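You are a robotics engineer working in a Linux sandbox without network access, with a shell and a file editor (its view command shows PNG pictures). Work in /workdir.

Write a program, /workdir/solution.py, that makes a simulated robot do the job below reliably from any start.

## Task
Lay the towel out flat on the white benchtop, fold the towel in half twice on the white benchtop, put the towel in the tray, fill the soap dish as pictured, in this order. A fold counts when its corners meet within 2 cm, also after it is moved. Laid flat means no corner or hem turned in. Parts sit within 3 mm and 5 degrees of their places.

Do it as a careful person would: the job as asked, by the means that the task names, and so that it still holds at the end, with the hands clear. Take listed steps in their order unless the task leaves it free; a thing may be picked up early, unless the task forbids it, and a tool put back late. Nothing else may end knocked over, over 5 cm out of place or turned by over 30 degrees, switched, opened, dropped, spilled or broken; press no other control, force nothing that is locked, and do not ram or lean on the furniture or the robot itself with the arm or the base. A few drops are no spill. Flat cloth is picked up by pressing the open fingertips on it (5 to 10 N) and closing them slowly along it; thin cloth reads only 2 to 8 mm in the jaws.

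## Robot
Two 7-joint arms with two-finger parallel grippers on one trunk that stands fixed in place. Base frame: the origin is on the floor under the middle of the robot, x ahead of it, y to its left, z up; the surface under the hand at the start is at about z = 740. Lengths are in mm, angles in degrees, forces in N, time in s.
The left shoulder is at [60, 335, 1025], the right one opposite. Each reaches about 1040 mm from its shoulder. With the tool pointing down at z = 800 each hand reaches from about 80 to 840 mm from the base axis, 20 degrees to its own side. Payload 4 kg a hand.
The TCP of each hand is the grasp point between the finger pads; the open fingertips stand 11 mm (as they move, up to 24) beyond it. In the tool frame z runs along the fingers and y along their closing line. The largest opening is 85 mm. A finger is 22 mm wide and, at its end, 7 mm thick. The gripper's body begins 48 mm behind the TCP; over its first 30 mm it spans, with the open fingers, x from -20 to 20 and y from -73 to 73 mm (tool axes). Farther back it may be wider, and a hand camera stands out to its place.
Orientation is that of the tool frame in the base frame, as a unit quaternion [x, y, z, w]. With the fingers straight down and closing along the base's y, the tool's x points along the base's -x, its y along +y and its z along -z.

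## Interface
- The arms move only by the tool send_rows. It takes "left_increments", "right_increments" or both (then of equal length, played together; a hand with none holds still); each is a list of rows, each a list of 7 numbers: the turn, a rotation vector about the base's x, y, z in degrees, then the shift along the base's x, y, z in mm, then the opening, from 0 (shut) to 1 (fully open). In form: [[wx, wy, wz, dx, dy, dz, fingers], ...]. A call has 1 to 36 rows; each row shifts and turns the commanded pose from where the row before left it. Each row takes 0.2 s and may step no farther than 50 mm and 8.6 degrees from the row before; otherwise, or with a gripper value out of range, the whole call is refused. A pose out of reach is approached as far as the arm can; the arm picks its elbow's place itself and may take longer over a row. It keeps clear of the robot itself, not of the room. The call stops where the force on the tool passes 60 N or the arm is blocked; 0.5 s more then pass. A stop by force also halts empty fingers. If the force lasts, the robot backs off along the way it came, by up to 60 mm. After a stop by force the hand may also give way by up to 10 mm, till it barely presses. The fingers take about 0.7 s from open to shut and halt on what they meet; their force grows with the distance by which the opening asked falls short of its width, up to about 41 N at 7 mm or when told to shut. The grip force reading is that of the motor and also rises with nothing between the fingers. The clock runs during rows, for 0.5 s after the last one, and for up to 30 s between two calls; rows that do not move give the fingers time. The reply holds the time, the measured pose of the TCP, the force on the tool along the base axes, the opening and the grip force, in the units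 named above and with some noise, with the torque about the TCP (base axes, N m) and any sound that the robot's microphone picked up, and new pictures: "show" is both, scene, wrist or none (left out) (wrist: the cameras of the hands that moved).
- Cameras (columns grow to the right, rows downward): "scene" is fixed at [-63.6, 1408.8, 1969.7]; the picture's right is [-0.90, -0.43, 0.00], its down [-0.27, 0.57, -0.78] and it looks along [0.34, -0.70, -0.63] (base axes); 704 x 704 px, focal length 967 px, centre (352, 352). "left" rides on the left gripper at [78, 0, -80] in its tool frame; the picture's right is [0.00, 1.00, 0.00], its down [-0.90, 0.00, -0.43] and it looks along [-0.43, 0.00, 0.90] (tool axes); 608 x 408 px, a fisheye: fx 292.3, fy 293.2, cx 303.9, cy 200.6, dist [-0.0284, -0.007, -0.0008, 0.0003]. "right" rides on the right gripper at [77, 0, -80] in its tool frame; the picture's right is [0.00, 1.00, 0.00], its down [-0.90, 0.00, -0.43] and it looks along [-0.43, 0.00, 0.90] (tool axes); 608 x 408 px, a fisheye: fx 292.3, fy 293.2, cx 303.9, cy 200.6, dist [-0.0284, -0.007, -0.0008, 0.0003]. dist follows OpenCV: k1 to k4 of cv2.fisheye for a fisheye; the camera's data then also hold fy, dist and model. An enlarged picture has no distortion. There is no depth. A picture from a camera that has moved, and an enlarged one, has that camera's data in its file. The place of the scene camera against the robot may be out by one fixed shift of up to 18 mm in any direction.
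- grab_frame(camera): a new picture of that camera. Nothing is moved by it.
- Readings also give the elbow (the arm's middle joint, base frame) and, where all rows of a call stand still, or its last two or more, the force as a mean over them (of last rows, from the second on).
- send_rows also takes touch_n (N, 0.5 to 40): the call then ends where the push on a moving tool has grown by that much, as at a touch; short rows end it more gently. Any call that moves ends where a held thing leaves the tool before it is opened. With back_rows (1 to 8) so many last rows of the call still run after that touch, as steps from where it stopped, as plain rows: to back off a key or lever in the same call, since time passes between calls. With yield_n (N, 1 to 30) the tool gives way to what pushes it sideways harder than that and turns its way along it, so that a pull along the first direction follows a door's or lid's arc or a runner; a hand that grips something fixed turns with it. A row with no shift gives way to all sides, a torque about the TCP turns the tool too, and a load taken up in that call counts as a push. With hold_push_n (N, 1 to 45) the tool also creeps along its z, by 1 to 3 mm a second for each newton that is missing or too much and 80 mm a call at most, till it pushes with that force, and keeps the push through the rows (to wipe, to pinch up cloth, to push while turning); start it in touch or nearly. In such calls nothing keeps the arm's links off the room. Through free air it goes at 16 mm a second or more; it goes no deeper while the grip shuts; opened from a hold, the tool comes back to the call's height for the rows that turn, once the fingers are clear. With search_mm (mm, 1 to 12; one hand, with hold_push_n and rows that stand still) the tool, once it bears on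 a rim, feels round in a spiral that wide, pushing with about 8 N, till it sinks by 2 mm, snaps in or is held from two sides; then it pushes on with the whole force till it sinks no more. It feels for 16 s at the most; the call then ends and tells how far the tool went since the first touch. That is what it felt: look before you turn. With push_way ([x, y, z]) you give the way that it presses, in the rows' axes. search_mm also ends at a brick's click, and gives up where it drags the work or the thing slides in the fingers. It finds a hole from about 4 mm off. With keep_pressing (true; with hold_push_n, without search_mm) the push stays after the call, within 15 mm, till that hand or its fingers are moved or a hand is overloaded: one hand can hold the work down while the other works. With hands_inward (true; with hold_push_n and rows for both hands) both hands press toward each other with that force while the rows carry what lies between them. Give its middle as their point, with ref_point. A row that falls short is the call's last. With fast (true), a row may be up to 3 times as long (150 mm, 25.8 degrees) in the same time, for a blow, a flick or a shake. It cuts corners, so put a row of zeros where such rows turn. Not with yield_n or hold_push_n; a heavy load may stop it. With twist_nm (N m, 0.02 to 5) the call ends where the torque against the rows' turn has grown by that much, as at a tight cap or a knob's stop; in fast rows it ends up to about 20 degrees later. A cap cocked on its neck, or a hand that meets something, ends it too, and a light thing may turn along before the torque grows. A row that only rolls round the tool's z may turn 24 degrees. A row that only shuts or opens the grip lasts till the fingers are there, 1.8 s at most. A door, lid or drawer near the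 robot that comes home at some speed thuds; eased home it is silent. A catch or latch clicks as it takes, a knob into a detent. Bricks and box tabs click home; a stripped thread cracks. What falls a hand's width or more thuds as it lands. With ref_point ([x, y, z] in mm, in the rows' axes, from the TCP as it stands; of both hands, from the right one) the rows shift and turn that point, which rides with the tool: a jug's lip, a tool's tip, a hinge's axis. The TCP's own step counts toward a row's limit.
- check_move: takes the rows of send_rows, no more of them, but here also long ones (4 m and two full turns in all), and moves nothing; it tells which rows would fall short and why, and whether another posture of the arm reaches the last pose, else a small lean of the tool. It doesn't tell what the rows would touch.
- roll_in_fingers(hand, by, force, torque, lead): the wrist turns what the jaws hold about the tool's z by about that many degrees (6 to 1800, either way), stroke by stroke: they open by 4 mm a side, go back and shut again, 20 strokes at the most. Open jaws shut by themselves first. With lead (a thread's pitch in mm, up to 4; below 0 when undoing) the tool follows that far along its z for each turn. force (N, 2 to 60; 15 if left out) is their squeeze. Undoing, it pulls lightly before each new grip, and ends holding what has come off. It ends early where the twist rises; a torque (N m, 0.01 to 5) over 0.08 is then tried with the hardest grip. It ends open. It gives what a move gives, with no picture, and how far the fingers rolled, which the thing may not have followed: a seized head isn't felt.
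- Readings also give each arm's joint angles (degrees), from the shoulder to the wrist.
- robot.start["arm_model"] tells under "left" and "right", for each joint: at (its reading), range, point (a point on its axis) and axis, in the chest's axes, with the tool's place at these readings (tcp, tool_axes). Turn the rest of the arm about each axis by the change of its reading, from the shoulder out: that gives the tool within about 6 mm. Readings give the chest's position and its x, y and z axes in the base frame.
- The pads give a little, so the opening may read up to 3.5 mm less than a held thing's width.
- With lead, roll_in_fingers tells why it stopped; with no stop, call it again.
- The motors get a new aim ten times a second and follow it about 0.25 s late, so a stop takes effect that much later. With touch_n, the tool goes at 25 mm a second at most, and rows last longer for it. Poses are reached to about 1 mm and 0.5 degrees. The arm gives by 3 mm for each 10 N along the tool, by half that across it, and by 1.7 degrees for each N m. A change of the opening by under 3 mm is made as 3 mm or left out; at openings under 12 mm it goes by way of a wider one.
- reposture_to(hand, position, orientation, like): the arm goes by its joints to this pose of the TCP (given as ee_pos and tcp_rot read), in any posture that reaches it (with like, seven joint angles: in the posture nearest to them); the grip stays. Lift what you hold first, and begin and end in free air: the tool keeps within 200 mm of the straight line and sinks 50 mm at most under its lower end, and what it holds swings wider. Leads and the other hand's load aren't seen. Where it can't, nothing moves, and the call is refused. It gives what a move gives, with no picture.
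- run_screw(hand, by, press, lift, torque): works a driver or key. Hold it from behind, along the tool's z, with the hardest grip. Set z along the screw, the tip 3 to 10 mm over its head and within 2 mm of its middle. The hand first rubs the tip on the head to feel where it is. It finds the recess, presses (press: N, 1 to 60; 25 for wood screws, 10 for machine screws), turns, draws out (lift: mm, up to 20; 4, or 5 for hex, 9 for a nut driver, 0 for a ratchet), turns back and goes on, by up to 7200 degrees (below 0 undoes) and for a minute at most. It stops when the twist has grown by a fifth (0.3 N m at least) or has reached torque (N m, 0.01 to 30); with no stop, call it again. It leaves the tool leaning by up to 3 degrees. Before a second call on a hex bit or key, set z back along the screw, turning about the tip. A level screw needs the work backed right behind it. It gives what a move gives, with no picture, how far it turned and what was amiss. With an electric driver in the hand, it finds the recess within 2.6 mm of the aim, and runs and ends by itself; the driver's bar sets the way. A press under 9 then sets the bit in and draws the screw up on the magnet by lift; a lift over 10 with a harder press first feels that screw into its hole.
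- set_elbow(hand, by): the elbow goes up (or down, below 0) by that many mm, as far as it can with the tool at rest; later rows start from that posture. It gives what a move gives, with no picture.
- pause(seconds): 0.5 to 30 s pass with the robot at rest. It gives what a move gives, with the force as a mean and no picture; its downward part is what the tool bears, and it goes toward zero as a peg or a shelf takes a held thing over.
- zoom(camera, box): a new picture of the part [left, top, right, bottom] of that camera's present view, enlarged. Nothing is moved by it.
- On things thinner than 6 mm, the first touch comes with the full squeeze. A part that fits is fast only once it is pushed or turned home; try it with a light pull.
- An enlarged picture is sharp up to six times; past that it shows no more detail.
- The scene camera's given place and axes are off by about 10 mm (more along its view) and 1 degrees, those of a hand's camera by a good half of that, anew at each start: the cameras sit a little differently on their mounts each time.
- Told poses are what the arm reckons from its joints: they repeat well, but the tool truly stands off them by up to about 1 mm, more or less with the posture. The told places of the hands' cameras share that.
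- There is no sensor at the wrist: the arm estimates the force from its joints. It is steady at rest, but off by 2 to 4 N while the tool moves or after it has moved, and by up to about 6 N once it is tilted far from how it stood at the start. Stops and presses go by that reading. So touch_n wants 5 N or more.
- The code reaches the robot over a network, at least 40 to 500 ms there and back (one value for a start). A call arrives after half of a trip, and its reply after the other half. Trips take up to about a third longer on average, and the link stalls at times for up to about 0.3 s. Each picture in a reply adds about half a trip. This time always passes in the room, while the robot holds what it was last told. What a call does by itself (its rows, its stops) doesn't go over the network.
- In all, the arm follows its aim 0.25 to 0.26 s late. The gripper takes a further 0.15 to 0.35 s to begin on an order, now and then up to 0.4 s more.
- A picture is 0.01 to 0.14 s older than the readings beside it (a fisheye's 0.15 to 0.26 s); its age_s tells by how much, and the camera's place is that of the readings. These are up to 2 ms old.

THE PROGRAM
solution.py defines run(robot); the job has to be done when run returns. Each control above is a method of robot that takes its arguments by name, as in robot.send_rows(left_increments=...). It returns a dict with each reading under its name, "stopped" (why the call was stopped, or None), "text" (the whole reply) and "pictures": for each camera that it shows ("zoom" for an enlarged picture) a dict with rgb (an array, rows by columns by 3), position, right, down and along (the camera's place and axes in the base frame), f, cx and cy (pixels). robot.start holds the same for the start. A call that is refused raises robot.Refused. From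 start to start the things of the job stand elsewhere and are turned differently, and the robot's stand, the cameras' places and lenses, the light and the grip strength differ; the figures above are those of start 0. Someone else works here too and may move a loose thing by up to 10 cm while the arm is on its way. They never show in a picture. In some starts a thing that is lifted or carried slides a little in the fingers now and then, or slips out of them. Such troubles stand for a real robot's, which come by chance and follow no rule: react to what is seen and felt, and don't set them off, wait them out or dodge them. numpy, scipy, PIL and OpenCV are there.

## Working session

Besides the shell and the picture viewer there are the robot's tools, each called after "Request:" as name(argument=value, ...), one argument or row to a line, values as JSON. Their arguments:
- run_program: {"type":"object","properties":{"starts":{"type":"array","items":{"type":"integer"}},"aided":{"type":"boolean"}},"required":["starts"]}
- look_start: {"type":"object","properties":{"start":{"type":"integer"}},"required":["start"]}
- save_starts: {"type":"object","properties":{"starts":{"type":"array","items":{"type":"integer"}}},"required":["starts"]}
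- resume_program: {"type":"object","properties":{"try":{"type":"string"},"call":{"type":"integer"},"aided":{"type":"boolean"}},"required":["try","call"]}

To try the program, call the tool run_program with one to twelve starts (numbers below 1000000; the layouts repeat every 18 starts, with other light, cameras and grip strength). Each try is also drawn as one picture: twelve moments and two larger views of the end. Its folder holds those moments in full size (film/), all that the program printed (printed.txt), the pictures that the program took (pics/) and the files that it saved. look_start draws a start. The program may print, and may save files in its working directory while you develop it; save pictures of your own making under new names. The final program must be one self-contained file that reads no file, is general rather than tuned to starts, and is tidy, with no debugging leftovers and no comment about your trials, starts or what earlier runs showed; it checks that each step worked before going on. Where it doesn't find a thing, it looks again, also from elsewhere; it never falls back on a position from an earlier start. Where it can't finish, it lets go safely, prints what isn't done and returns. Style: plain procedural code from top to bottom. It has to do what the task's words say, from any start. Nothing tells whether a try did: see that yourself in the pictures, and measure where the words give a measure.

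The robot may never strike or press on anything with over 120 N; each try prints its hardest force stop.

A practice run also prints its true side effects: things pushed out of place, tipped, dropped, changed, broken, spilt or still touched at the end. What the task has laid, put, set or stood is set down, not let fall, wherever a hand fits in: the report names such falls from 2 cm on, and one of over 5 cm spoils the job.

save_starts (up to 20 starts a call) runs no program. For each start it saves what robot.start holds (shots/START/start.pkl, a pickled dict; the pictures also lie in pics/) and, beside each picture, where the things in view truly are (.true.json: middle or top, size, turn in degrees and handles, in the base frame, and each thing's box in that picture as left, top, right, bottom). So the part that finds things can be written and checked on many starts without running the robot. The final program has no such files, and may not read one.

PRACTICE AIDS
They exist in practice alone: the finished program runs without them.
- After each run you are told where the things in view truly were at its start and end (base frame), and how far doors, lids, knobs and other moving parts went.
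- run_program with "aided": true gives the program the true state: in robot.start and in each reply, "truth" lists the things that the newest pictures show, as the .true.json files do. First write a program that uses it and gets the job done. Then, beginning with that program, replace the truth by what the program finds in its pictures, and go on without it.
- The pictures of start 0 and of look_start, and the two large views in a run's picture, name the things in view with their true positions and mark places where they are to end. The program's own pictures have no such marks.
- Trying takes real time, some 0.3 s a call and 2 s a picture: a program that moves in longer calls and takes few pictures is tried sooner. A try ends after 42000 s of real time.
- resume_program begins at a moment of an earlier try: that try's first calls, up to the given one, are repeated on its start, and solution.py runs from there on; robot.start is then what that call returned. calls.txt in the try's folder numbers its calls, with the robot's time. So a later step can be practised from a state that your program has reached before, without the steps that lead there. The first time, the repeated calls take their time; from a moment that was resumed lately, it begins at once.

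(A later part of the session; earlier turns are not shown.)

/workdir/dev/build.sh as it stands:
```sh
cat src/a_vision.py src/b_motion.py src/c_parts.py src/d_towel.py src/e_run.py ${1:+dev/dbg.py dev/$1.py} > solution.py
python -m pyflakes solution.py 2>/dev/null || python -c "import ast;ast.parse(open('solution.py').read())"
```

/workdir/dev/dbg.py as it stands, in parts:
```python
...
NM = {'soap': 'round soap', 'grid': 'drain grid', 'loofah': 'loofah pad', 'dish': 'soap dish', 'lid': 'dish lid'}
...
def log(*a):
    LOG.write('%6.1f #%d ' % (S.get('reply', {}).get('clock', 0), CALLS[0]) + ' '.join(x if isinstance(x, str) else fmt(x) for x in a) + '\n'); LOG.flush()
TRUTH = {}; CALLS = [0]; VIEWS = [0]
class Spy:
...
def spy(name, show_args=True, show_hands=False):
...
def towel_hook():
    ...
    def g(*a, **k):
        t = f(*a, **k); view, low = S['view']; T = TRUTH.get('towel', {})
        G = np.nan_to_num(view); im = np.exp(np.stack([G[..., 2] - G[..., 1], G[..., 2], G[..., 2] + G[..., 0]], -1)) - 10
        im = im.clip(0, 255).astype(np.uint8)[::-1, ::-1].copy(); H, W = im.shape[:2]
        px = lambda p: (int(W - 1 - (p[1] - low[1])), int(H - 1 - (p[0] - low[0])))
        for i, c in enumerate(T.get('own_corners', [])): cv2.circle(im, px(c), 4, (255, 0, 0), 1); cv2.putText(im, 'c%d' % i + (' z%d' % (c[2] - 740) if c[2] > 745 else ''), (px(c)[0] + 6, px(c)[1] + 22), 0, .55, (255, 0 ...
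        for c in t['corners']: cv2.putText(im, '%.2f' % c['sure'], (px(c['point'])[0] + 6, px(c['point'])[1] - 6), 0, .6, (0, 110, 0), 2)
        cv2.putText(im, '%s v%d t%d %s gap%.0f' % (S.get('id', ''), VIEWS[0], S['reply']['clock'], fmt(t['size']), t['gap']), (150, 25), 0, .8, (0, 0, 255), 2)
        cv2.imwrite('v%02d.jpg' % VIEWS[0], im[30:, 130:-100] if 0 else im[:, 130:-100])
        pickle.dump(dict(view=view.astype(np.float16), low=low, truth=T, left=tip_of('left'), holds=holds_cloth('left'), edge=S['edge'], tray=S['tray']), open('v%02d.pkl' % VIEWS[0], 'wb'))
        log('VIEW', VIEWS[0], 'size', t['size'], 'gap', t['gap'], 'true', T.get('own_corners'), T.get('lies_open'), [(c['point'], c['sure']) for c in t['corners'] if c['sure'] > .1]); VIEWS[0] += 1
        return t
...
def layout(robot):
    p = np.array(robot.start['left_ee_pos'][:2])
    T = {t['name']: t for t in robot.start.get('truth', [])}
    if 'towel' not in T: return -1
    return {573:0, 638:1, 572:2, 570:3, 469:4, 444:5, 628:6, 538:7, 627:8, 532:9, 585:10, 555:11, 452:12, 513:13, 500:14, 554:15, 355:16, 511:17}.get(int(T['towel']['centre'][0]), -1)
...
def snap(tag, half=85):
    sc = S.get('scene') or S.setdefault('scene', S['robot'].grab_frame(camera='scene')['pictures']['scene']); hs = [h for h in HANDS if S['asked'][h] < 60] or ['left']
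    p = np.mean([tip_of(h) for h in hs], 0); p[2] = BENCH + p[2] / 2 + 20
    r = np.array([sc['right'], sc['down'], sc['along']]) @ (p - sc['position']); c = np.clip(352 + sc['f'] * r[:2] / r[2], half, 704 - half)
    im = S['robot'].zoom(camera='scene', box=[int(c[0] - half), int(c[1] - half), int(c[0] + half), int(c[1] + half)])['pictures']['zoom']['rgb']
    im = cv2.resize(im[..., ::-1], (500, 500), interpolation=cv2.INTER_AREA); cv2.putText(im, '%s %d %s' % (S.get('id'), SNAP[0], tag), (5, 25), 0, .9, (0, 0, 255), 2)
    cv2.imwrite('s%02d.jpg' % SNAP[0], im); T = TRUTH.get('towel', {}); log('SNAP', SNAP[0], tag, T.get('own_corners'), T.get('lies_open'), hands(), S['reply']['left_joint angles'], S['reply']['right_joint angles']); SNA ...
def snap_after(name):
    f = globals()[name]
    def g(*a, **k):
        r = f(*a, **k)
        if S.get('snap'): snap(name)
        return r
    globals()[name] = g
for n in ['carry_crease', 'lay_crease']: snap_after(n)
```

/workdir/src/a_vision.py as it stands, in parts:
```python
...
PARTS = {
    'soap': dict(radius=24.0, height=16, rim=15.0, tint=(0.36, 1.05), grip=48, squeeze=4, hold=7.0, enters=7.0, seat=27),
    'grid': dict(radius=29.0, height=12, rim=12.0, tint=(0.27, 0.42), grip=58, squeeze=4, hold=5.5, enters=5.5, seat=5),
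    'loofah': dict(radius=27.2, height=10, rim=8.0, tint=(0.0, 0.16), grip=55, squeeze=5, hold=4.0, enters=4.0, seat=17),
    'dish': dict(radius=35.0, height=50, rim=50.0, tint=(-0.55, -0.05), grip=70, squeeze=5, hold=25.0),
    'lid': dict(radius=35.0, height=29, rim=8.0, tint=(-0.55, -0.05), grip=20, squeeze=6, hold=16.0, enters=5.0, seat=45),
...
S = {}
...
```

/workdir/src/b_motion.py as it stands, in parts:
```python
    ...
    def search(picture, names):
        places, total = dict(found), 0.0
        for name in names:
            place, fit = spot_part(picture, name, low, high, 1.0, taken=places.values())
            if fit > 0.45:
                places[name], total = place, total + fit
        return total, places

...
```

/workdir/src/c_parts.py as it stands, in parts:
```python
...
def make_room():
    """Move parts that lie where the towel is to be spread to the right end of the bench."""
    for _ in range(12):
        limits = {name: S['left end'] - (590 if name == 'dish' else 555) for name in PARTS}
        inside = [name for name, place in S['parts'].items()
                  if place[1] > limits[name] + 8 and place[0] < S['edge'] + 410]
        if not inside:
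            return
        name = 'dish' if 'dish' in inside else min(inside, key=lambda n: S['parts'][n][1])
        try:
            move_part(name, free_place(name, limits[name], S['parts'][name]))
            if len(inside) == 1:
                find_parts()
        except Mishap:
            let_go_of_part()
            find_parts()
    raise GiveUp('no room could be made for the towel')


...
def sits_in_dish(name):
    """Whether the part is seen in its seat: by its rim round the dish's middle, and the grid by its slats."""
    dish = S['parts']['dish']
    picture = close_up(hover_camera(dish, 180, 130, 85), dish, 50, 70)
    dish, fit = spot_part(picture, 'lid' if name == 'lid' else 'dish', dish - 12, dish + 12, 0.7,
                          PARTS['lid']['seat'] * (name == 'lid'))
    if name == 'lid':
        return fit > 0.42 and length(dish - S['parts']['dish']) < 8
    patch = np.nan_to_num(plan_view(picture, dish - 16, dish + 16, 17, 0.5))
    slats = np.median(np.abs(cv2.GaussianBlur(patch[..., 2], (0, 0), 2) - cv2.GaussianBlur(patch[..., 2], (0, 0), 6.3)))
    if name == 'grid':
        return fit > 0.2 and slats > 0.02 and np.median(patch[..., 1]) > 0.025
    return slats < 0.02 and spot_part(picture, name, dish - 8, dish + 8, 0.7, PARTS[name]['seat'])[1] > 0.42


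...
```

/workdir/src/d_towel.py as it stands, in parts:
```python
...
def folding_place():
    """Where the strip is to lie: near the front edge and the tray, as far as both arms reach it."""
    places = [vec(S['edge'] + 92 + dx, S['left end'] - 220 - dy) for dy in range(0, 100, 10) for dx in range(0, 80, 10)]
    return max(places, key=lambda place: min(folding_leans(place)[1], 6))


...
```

```bash
cd /workdir; python - <<'E'
c=open('src/c_parts.py').read()
a="""    for _ in range(12):
        limits = {name: S['left end'] - (590 if name == 'dish' else 555) for name in PARTS}
"""
b="""    limit = min(S['left end'] - 555, folding_place()[1] - 305)
    limits = {name: limit - 35 * (name == 'dish') for name in PARTS}
    for _ in range(12):
"""
assert a in c; c=c.replace(a,b).replace('slats > 0.02 ','slats > 0.024 ').replace('slats < 0.02 ','slats < 0.024 '); open('src/c_parts.py','w').write(c)
d=open('dev/dbg.py').read()
d=d.replace("S.get('id', '')","ID[0]").replace("S.get('id')","ID[0]").replace("TRUTH = {};","ID = ['']; TRUTH = {};").replace("for n in ['carry_crease', 'lay_crease']: snap_after(n)","for n in ['carry_crease']: snap_after(n)")
d=d.replace("log('VIEW', VIEWS[0], 'size', t['size'], 'gap', t['gap'],","log('VIEW', VIEWS[0], 'size', t['size'], 'gap', cv2.contourArea(t['outline']) / np.prod(t['size']),")
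open('dev/dbg.py','w').write(d)
E
cat > dev/x1.py <<'E'
for n in ['fold_lengthwise', 'fold_across', 'put_in_tray', 'slide_towel']: spy(n, 2)
for n in ['sits_in_dish', 'lies_in_tray']: spy(n)
for n in ['sweep', 'carry_crease']: spy(n, False, True)
ROUNDS = 14
real_run, real_room = run, make_room
def make_room():
    log('ready', S['edge'], S['right end'], S['left end'], S['parts'], S['tray'], S['white']); real_room(); log('room', S['parts'])
def run(robot):
    ID[0] = 's%d' % layout(robot)
    try: real_run(Spy(robot))
    except Exception: log(traceback.format_exc()); raise
    log('END', {n: t.get('centre', t.get('middle', t.get('top'))) for n, t in TRUTH.items() if n in NM.values()})
E
sh dev/build.sh x1
```

```text
(no output)
```

Request:
run_program(
  starts=[1,7,11,15,16,12],
  aided=true,
)

```text
start 1: the program ran to its end; ended at 1238 s after 484 calls; force stops 0; side effects: none; picture: runs/027_start1/film.png
truly, at the start (base frame, mm): towel middle [638.0, -118.0, 762.0], its own corners [[730.0, -81.0, 743.0], [652.0, -208.0, 743.0], [657.0, -240.0, 783.0], [617.0, 2.0, 743.0]], 29% lying open; white benchtop top [800.0, -90.0, 740.0], turned -90.0 degrees; wash tray top [644.0, 234.0, 746.0], turned -102.0 degrees; soap dish middle [564.0, -445.0, 765.0], turned 85.0 degrees; drain grid middle [585.0, -558.0, 746.0], turned 167.0 degrees; loofah pad middle [475.0, -479.0, 745.0], turned 103.0 degrees; round soap middle [538.0, -302.0, 748.0], turned -24.0 degrees; dish lid middle [702.0, -426.0, 754.0], turned -110.0 degrees; turmeric carton middle [550.0, -765.0, 749.0], turned -82.0 degrees; peel carton middle [650.0, -760.0, 749.0], turned -100.0 degrees; rosewater carton middle [740.0, -765.0, 749.0], turned -86.0 degrees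; tray middle [644.0, 234.0, 754.0], turned -102.0 degrees
truly, at the end (base frame, mm): towel middle [552.0, -157.0, 746.0], its own corners [[494.0, 90.0, 743.0], [665.0, -207.0, 743.0], [472.0, -397.0, 743.0], [673.0, -105.0, 743.0]], 58% lying open; white benchtop top [800.0, -90.0, 740.0], turned -90.0 degrees; wash tray top [644.0, 235.0, 746.0], turned -102.0 degrees; soap dish middle [699.0, -539.0, 765.0], turned 85.0 degrees; drain grid middle [585.0, -558.0, 746.0], turned 167.0 degrees; loofah pad middle [475.0, -479.0, 745.0], turned 103.0 degrees; round soap middle [490.0, -572.0, 748.0], turned -24.0 degrees; dish lid middle [627.0, -467.0, 754.0], turned -110.0 degrees; turmeric carton middle [550.0, -765.0, 749.0], turned -82.0 degrees
truly, parts that move: gift box left back ear turns from 90 (shut) to 0 (open) degrees: 0 at the start, 0 to 0 on the way, 0 at the end; gift box left side turns from 90 (shut) to 0 (open) degrees: -0 at the start, -0 to -0 on the way, -0 at the end; gift box left front ear turns from 90 (shut) to 0 (open) degrees: -0 at the start, -0 to -0 on the way, -0 at the end; gift box left lid wing turns from 90 (shut) to 0 (open) degrees: 0 at the start, 0 to 0 on the way, 0 at the end
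Stopped: the towel is not folded and in the tray. Not in place: towel, grid, loofah, soap, lid.

start 7: the program ran to its end; ended at 517 s after 232 calls; force stops 0; side effects: none; picture: runs/027_start7/film.png
truly, at the start (base frame, mm): towel middle [538.0, 117.0, 762.0], its own corners [[626.0, 158.0, 743.0], [564.0, 17.0, 743.0], [577.0, 29.0, 763.0], [507.0, 236.0, 743.0]], 28% lying open; white benchtop top [750.0, 60.0, 740.0], turned -90.0 degrees; wash tray top [700.0, 394.0, 746.0], turned -80.0 degrees; soap dish middle [433.0, -331.0, 765.0], turned -60.0 degrees; drain grid middle [525.0, -172.0, 746.0], turned 33.0 degrees; loofah pad middle [432.0, -90.0, 745.0], turned -179.0 degrees; round soap middle [586.0, -292.0, 748.0], turned -96.0 degrees; dish lid middle [808.0, -345.0, 754.0], turned 30.0 degrees; turmeric carton middle [500.0, -615.0, 749.0], turned -82.0 degrees; peel carton middle [600.0, -610.0, 749.0], turned -100.0 degrees; rosewater carton middle [690.0, -615.0, 749.0], turned -86.0 degrees
truly, at the end (base frame, mm): towel middle [504.0, 14.0, 746.0], its own corners [[571.0, 211.0, 748.0], [568.0, -182.0, 750.0], [565.0, -186.0, 743.0], [567.0, 211.0, 743.0]], 50% lying open; white benchtop top [750.0, 60.0, 740.0], turned -90.0 degrees; wash tray top [700.0, 394.0, 746.0], turned -80.0 degrees; soap dish middle [433.0, -331.0, 765.0], turned -60.0 degrees; drain grid middle [684.0, -420.0, 746.0], turned 33.0 degrees; loofah pad middle [539.0, -340.0, 745.0], turned -179.0 degrees; round soap middle [586.0, -420.0, 748.0], turned -97.0 degrees; dish lid middle [808.0, -345.0, 754.0], turned 30.0 degrees; turmeric carton middle [500.0, -615.0, 749.0], turned -82.0 degrees; gift box left front ear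 middle [490.0, -745.0, 741.0], turned to -0.0 degrees (shut 90.0, open 0.0); peel carton middle [600.0, -610.0, 749.0], turned -100.0 degrees
truly, parts that move: gift box left front ear turns from 90 (shut) to 0 (open) degrees: -0 at the start, -0 to -0 on the way, -0 at the end; gift box left side turns from 90 (shut) to 0 (open) degrees: -0 at the start, -0 to -0 on the way, -0 at the end; gift box left back ear turns from 90 (shut) to 0 (open) degrees: 0 at the start, 0 to 0 on the way, 0 at the end; gift box left lid wing turns from 90 (shut) to 0 (open) degrees: 0 at the start, 0 to 0 on the way, 0 at the end; gift box back wall turns from 90 (shut) to 0 (open) degrees: -0 at the start, -0 to -0 on the way, -0 at the end
Stopped: the towel is not folded and in the tray. Not in place: towel, grid, loofah, soap, lid.

start 11: the program ran to its end; ended at 1556 s after 547 calls; force stops 0; side effects: none; picture: runs/027_start11/film.png
truly, at the start (base frame, mm): towel middle [555.0, 72.0, 761.0], its own corners [[643.0, 117.0, 743.0], [581.0, -25.0, 743.0], [592.0, -16.0, 764.0], [519.0, 190.0, 743.0]], 28% lying open; white benchtop top [700.0, 60.0, 740.0], turned -90.0 degrees; wash tray top [580.0, 362.0, 746.0], turned -74.0 degrees; soap dish middle [647.0, -149.0, 765.0], turned -49.0 degrees; drain grid middle [446.0, -382.0, 746.0], turned 83.0 degrees; loofah pad middle [646.0, -265.0, 745.0], turned -111.0 degrees; round soap middle [506.0, -307.0, 748.0], turned 96.0 degrees; dish lid middle [531.0, -204.0, 754.0], turned -37.0 degrees; tray middle [580.0, 362.0, 754.0], turned -74.0 degrees
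truly, at the end (base frame, mm): towel middle [527.0, -30.0, 746.0], its own corners [[650.0, 150.0, 745.0], [659.0, -236.0, 743.0], [553.0, 1.0, 751.0], [358.0, 141.0, 744.0]], 75% lying open; white benchtop top [700.0, 60.0, 740.0], turned -90.0 degrees; wash tray top [580.0, 362.0, 746.0], turned -74.0 degrees; soap dish middle [636.0, -426.0, 765.0], turned -73.0 degrees; drain grid middle [446.0, -382.0, 746.0], turned 83.0 degrees; loofah pad middle [370.0, -422.0, 745.0], turned -113.0 degrees; round soap middle [545.0, -374.0, 748.0], turned 97.0 degrees; dish lid middle [378.0, -350.0, 754.0], turned -37.0 degrees; turmeric carton middle [450.0, -615.0, 749.0], turned -82.0 degrees; gift box left front ear middle [440.0, -745.0, 741.0], turned to -0.0 degrees (shut 90.0, open 0.0); peel carton middle [550.0, -610.0, 749.0], turned -100.0 degrees; gift box left side middle [540.0, -744.0, 741.0], turned to -0.0 degrees (shut 90.0, open 0.0); gift box inner wall middle [387.0, -850.0, 741.0], turned to 0.0 degrees (shut 90.0, open 0.0); gift box wall top middle [414.0, -850.0, 741.0], turned to -0.0 degrees (shut 90.0, open 0.0)
truly, parts that move: gift box left front ear turns from 90 (shut) to 0 (open) degrees: -0 at the start, -0 to -0 on the way, -0 at the end; gift box left side turns from 90 (shut) to 0 (open) degrees: -0 at the start, -0 to -0 on the way, -0 at the end; gift box left back ear turns from 90 (shut) to 0 (open) degrees: 0 at the start, 0 to 0 on the way, 0 at the end; gift box left lid wing turns from 90 (shut) to 0 (open) degrees: 0 at the start, 0 to 0 on the way, 0 at the end; gift box front wall turns from 90 (shut) to 0 (open) degrees: -0 at the start, -0 to -0 on the way, -0 at the end; gift box inner wall turns from 90 (shut) to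 0 (open) degrees: 0 at the start, 0 to 0 on the way, 0 at the end; gift box wall top turns from 90 (shut) to 0 (open) degrees: -0 at the start, -0 to -0 on the way, -0 at the end
Stopped: the towel is not folded and in the tray. Not in place: towel, grid, loofah, soap, lid.

start 15: the program ran to its end; ended at 620 s after 292 calls; force stops 0; side effects: none; picture: runs/027_start15/film.png
truly, at the start (base frame, mm): towel middle [554.0, 134.0, 761.0], its own corners [[653.0, 124.0, 743.0], [526.0, 45.0, 743.0], [516.0, 17.0, 783.0], [592.0, 250.0, 744.0]], 29% lying open; white benchtop top [700.0, 110.0, 740.0], turned -90.0 degrees; wash tray top [516.0, 447.0, 746.0], turned -73.0 degrees; soap dish middle [429.0, -36.0, 765.0], turned -179.0 degrees; drain grid middle [559.0, -90.0, 746.0], turned -152.0 degrees; loofah pad middle [473.0, -346.0, 745.0], turned 175.0 degrees; round soap middle [388.0, -227.0, 748.0], turned 175.0 degrees; dish lid middle [573.0, -288.0, 754.0], turned 75.0 degrees; tray middle [516.0, 447.0, 754.0], turned -73.0 degrees
truly, at the end (base frame, mm): towel middle [522.0, 454.0, 762.0], its own corners [[581.0, 546.0, 765.0], [586.0, 543.0, 758.0], [591.0, 542.0, 750.0], [568.0, 540.0, 771.0]], 24% lying open; white benchtop top [700.0, 110.0, 740.0], turned -90.0 degrees; wash tray top [516.0, 447.0, 746.0], turned -73.0 degrees; soap dish middle [431.0, -36.0, 765.0], turned -179.0 degrees; drain grid middle [431.0, -36.0, 751.0], turned -152.0 degrees; loofah pad middle [432.0, -36.0, 762.0], turned 170.0 degrees; round soap middle [431.0, -37.0, 775.0], turned 174.0 degrees; dish lid middle [432.0, -36.0, 799.0], turned 75.0 degrees; turmeric carton middle [450.0, -565.0, 749.0], turned -82.0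 degrees; gift box left front ear middle [440.0, -695.0, 741.0], turned to -0.0 degrees (shut 90.0, open 0.0); peel carton middle [550.0, -560.0, 749.0], turned -100.0 degrees; tray middle [516.0, 447.0, 754.0], turned -73.0 degrees; gift box inner wall middle [387.0, -800.0, 741.0], turned to 0.0 degrees (shut 90.0, open 0.0); gift box wall top middle [414.0, -800.0, 741.0], turned to -0.0 degrees (shut 90.0, open 0.0); gift box left side middle [540.0, -694.0, 741.0], turned to -0.0 degrees (shut 90.0, open 0.0); gift box front wall middle [442.0, -800.0, 741.0], turned to -0.0 degrees (shut 90.0, open 0.0)
truly, parts that move: gift box left front ear turns from 90 (shut) to 0 (open) degrees: -0 at the start, -0 to -0 on the way, -0 at the end; gift box left side turns from 90 (shut) to 0 (open) degrees: -0 at the start, -0 to -0 on the way, -0 at the end; gift box left back ear turns from 90 (shut) to 0 (open) degrees: 0 at the start, 0 to 0 on the way, 0 at the end; gift box front wall turns from 90 (shut) to 0 (open) degrees: -0 at the start, -0 to -0 on the way, -0 at the end; gift box left lid wing turns from 90 (shut) to 0 (open) degrees: 0 at the start, 0 to 0 on the way, 0 at the end; gift box inner wall turns from 90 (shut) to 0 (open) degrees: 0 at the start, 0 to 0 on the way, 0 at the end; gift box wall top turns from 90 (shut) to 0 (open) degrees: -0 at the start, -0 to -0 on the way, -0 at the end

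start 16: the program ran to its end; ended at 213 s after 117 calls; force stops 0; side effects: none; picture: runs/027_start16/film.png
truly, at the start (base frame, mm): towel middle [355.0, 68.0, 762.0], its own corners [[437.0, 123.0, 743.0], [402.0, -24.0, 743.0], [411.0, -4.0, 760.0], [305.0, 181.0, 743.0]], 28% lying open; white benchtop top [600.0, 60.0, 740.0], turned -90.0 degrees; wash tray top [441.0, 365.0, 746.0], turned -66.0 degrees; soap dish middle [412.0, -161.0, 765.0], turned 91.0 degrees; drain grid middle [294.0, -119.0, 746.0], turned -5.0 degrees; loofah pad middle [546.0, -254.0, 745.0], turned -119.0 degrees; round soap middle [285.0, -390.0, 748.0], turned 116.0 degrees; dish lid middle [418.0, -336.0, 754.0], turned 129.0 degrees; peel carton middle [450.0, -610.0, 749.0], turned -100.0 degrees; rosewater carton middle [540.0, -615.0, 749.0], turned -86.0 degrees; soap leaflet middle [762.0, -140.0, 873.0], turned -75.0 degrees; turmeric carton middle [350.0, -615.0, 749.0], turned -82.0 degrees; tray middle [441.0, 365.0, 754.0], turned -66.0 degrees
truly, at the end (base frame, mm): towel middle [355.0, 68.0, 762.0], its own corners [[437.0, 123.0, 743.0], [402.0, -24.0, 743.0], [411.0, -4.0, 760.0], [305.0, 181.0, 743.0]], 28% lying open; white benchtop top [600.0, 60.0, 740.0], turned -90.0 degrees; wash tray top [441.0, 365.0, 746.0], turned -66.0 degrees; soap dish middle [477.0, -420.0, 765.0], turned 91.0 degrees; drain grid middle [294.0, -119.0, 746.0], turned -5.0 degrees; loofah pad middle [534.0, -357.0, 745.0], turned -119.0 degrees; round soap middle [285.0, -390.0, 748.0], turned 116.0 degrees; dish lid middle [373.0, -421.0, 754.0], turned 129.0 degrees; turmeric carton middle [350.0, -615.0, 749.0], turned -82.0 degrees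; peel carton middle [450.0, -610.0, 749.0], turned -100.0 degrees; gift box left front ear middle [340.0, -744.0, 741.0], turned to -0.0 degrees (shut 90.0, open 0.0); gift box left side middle [440.0, -744.0, 741.0], turned to -0.0 degrees (shut 90.0, open 0.0); rosewater carton middle [540.0, -615.0, 749.0], turned -86.0 degrees; tray middle [441.0, 365.0, 754.0], turned -66.0 degrees; gift box left back ear middle [538.0, -745.0, 741.0], turned to 0.0 degrees (shut 90.0, open 0.0); gift box front wall middle [342.0, -850.0, 741.0], turned to -0.0 degrees (shut 90.0, open 0.0)
truly, parts that move: gift box left front ear turns from 90 (shut) to 0 (open) degrees: -0 at the start, -0 to -0 on the way, -0 at the end; gift box left side turns from 90 (shut) to 0 (open) degrees: -0 at the start, -0 to -0 on the way, -0 at the end; gift box inner wall turns from 90 (shut) to 0 (open) degrees: 0 at the start, 0 to 0 on the way, 0 at the end; gift box wall top turns from 90 (shut) to 0 (open) degrees: -0 at the start, -0 to -0 on the way, -0 at the end; gift box left back ear turns from 90 (shut) to 0 (open) degrees: 0 at the start, 0 to 0 on the way, 0 at the end; gift box left lid wing turns from 90 (shut) to 0 (open) degrees: 0 at the start, 0 to 0 on the way, 0 at the end; gift box front wall turns from 90 (shut) to 0 (open) degrees: -0 at the start, -0 to -0 on the way, -0 at the end
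Stopped: no room could be made for the towel. Not in place: towel, grid, loofah, soap, lid.

start 12: the program ran to its end; ended at 948 s after 384 calls; force stops 0; side effects: none; picture: runs/027_start12/film.png
truly, at the start (base frame, mm): towel middle [452.0, -37.0, 761.0], its own corners [[543.0, 3.0, 743.0], [472.0, -133.0, 743.0], [492.0, -115.0, 763.0], [430.0, 74.0, 743.0]], 27% lying open; white benchtop top [700.0, -40.0, 740.0], turned -90.0 degrees; wash tray top [616.0, 239.0, 746.0], turned -107.0 degrees; soap dish middle [565.0, -353.0, 765.0], turned -92.0 degrees; drain grid middle [417.0, -298.0, 746.0], turned 141.0 degrees; loofah pad middle [659.0, -331.0, 745.0], turned 152.0 degrees; round soap middle [528.0, -477.0, 748.0], turned -158.0 degrees; dish lid middle [723.0, -461.0, 754.0], turned 82.0 degrees; turmeric carton middle [450.0, -715.0, 749.0], turned -82.0 degrees; tray middle [616.0, 239.0, 754.0], turned -107.0 degrees; peel carton middle [550.0, -710.0, 749.0], turned -100.0 degrees
truly, at the end (base frame, mm): towel middle [507.0, -158.0, 744.0], its own corners [[657.0, -345.0, 743.0], [626.0, -41.0, 751.0], [371.0, 39.0, 743.0], [366.0, -358.0, 743.0]], 95% lying open; white benchtop top [700.0, -40.0, 740.0], turned -90.0 degrees; wash tray top [616.0, 239.0, 746.0], turned -107.0 degrees; soap dish middle [626.0, -521.0, 765.0], turned -93.0 degrees; drain grid middle [452.0, -522.0, 746.0], turned 141.0 degrees; loofah pad middle [379.0, -473.0, 745.0], turned 152.0 degrees; round soap middle [528.0, -477.0, 748.0], turned -158.0 degrees; dish lid middle [723.0, -461.0, 754.0], turned 82.0 degrees; turmeric carton middle [450.0, -715.0, 749.0], turned -82.0 degrees; peel carton middle [550.0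, -710.0, 749.0], turned -100.0 degrees
truly, parts that move: gift box left front ear turns from 90 (shut) to 0 (open) degrees: -0 at the start, -0 to -0 on the way, -0 at the end; gift box left side turns from 90 (shut) to 0 (open) degrees: -0 at the start, -0 to -0 on the way, -0 at the end; gift box left back ear turns from 90 (shut) to 0 (open) degrees: 0 at the start, 0 to 0 on the way, 0 at the end; gift box front wall turns from 90 (shut) to 0 (open) degrees: -0 at the start, -0 to -0 on the way, -0 at the end; gift box wall top turns from 90 (shut) to 0 (open) degrees: -0 at the start, -0 to -0 on the way, -0 at the end; gift box left lid wing turns from 90 (shut) to 0 (open) degrees: 0 at the start, 0 to 0 on the way, 0 at the end; gift box back wall turns from 90 (shut) to 0 (open) degrees: -0 at the start, -0 to -0 on the way, -0 at the end
Stopped: the towel is not folded and in the tray. Not in place: towel, grid, loofah, soap, lid.
```

```bash
cd /workdir; cat > dev/story.py <<'E'
import sys,re,glob,numpy as np
for run in sys.argv[1:]:
  for d in sorted(glob.glob('runs/%s*'%run)):
    out=[]; last=''
    for l in open(d+'/log.txt'):
        m=re.search(r'VIEW (\d+) size \((\S+),(\S+)\) gap (\S+) true (\(\(.*?\)\)) (\S+)',l)
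        if m:
            C=np.array(eval(m.group(5))); o='v%s'%m.group(1)
            if last in('fold_lengthwise','fold_across','put_in_tray','slide_towel'):
                o+='[%sx%s f%s '%m.group(2,3,4); D=np.linalg.norm(C[:,None,:2]-C[None,:,:2],axis=2)
                if last=='fold_lengthwise' or (last=='slide_towel' and D.max()>300):
                    P=[sorted(p,key=lambda c:-c[2]) for p in (sorted(C,key=lambda c:-c[1])[:2],sorted(C,key=lambda c:-c[1])[2:])]
                    o+=' '.join('%d,%d,z%d'%(*(p[0]-p[1])[:2],p[0][2]-740) for p in P)+']'
                else:
                    Z=C[np.argsort(-C[:,2])]; o+='MAX%d '%D.max()+' '.join('%d,%d,z%d'%(*(c-Z[3])[:2],c[2]-740) for c in Z[:3])+']'
            else: o+='(%s)'%m.group(6)
            out.append(o); last=''; continue
        m=re.search(r'#\d+ > (\w+)',l)
        if m:
            n=m.group(1)
            if n in('fold_lengthwise','fold_across','put_in_tray','slide_towel'): last=n
            s={'untangle':'U','spread':'S','fold_lengthwise':'\n   F1','fold_across':'F2','put_in_tray':'TRAY','slide_towel':'slide','insert_part':'i','move_part':'m'}.get(n)
            if s: out.append(s)
        m=re.search(r'!! (\w+) \w+\(.(.*?).\)',l)
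        if m: out.append('!!'+m.group(2).replace('the ','').replace('hand did not get there: ','')[:42]+';')
        if 'sits_in_dish' in l and 'False' in l: out.append('NOTSEEN')
    print(d[5:],' '.join(out))
E
python dev/story.py 027
```

```text
027_start1 m m m v0(0.29) U v1(0.34) v2(0.51) S v3(0.88) U v4(0.41) v5(0.52) S !!right hand does not hold towel; v6(0.26) U v7(0.40) v8(0.48) S v9(0.80) U v10(0.32) v11(0.51) S v12(0.99) 
   F1 v13[157x404 f0.95 8,0,z11 6,2,z10] F2 v14[158x208 f0.92 MAX21 -3,21,z28 6,7,z24 5,2,z9] v15(0.26) TRAY slide v16[157x209 f0.93 MAX20 -1,20,z25 6,5,z21 6,3,z10] v17(0.26) TRAY v18[198x224 f0.79 MAX156 -15,-2,z23 -3,4,z21 -83,-131,z10] U v19(0.40) v20(0.30) v21(0.40) v22(0.33) v23(0.32) U v24(0.30) v25(0.49) S v26(0.55) U v27(0.36) v28(0.60) v29(0.61) U v30(0.29) v31(0.42) S v32(0.45) U v33(0.51) v34(0.54) S v35(0.55) U v36(0.44) !!right hand does not hold towel;
027_start11 m !!dish is not in fingers; m m m m v0(0.28) U v1(0.26) v2(0.40) v3(0.35) v4(0.49) S !!left hand does not hold towel; v5(0.22) U v6(0.41) v7(0.34) !!right hand does not hold towel; v8(0.33) U v9(0.32) v10(0.34) v11(0.29) v12(0.43) S v13(0.49) U v14(0.33) v15(0.44) S v16(0.96) S v17(0.99) 
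   F1 v18[153x411 f0.91 -14,9,z7 48,3,z8] S v19(0.50) U v20(0.40) !!right hand does not hold towel; v21(0.30) U v22(0.19) v23(0.37) v24(0.44) v25(0.54) S v26(0.94) S v27(0.99) 
   F1 v28[156x403 f0.94 -25,-2,z9 -7,1,z12] F2 v29[171x209 f0.90 MAX36 -36,0,z28 -12,17,z25 -7,0,z12] v30(0.28) TRAY v31[191x229 f0.81 MAX152 -15,128,z19 -50,143,z15 -20,151,z11] U v32(0.39) v33(0.36) v34(0.39) v35(0.51) S
027_start12 m m m !!grid is not in fingers; m v0(0.27) U v1(0.39) v2(0.46) S v3(0.56) U v4(0.46) !!left stopped in row 4 (right han; v5(0.32) U v6(0.33) v7(0.37) S v8(0.86) S v9(0.96) S v10(0.92) S v11(0.98) 
   F1 v12[159x402 f0.93 3,1,z8 3,2,z8] F2 v13[156x210 f0.93 MAX20 2,20,z29 4,0,z18 2,2,z8] v14(0.26) TRAY slide v15[155x208 f0.93 MAX19 3,18,z27 4,-1,z16 3,2,z8] v16(0.26) TRAY v17[202x335 f0.64 MAX309 82,261,z17 110,257,z9 -94,24,z3] U v18(0.47) v19(0.61) S v20(0.99) 
   F1 v21[157x403 f0.96 4,1,z8 8,4,z7] F2 !!left out of reach; v22[225x246 f0.65 MAX234 -160,-92,z27 -50,-223,z7 -57,-227,z3] U v23(0.50) v24(0.45) v25(0.50) S
027_start15 m m m v0(0.29) U v1(0.28) v2(0.50) S v3(0.60) U v4(0.52) v5(0.55) S v6(0.97) 
   F1 v7[160x402 f0.93 7,1,z10 7,1,z9] F2 v8[155x208 f0.95 MAX25 7,25,z29 11,7,z21 7,2,z9] v9(0.26) TRAY v10[173x207 f0.88 MAX23 -23,-2,z31 -10,4,z25 -5,1,z18] m i i !!loofah is not in fingers; NOTSEEN i i i
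027_start16 m m m !!loofah is not in fingers; m m !!right out of reach; m !!right out of reach; m !!right out of reach; m !!right out of reach; m !!right out of reach; m !!right out of reach; m !!right out of reach; m !!right out of reach;
027_start7 m m m v0(0.28) U v1(0.41) v2(0.51) S v3(0.99) 
   F1 v4[159x400 f0.93 4,0,z8 3,4,z10] F2 !!left out of reach; v5[159x400 f0.93 MAX397 1,-393,z10 4,0,z8 -2,-397,z3] F2 !!left out of reach; v6[160x401 f0.93 MAX397 1,-393,z10 4,0,z8 -2,-397,z3] F2 !!left out of reach; v7[160x400 f0.93 MAX397 1,-393,z10 4,0,z8 -2,-397,z3] F2 !!left out of reach; v8[159x400 f0.93 MAX397 1,-393,z10 4,0,z8 -2,-397,z3] F2 !!left out of reach; v9[159x401 f0.93 MAX397 1,-393,z10 4,0,z8 -2,-397,z3] F2 !!left out of reach; v10[159x400 f0.93 MAX397 1,-393,z10 4,0,z8 -2,-397,z3] F2 !!left out of reach; v11[159x400 f0.93 MAX397 1,-393,z10 4,0,z8 -2,-397,z3] F2 !!left out of reach; v12[160x400 f0.93 MAX397 1,-393,z10 4,0,z8 -2,-397,z3] F2 !!left out of reach; v13[159x400 f0.93 MAX397 1,-393,z10 4,0,z8 -2,-397,z3] F2 !!left out of reach; v14[159x400 f0.93 MAX397 1,-393,z10 4,0,z8 -2,-397,z3] F2 !!left out of reach; v15[159x400 f0.93 MAX397 1,-393,z10 4,0,z8 -2,-397,z3] F2 !!left out of reach;
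```

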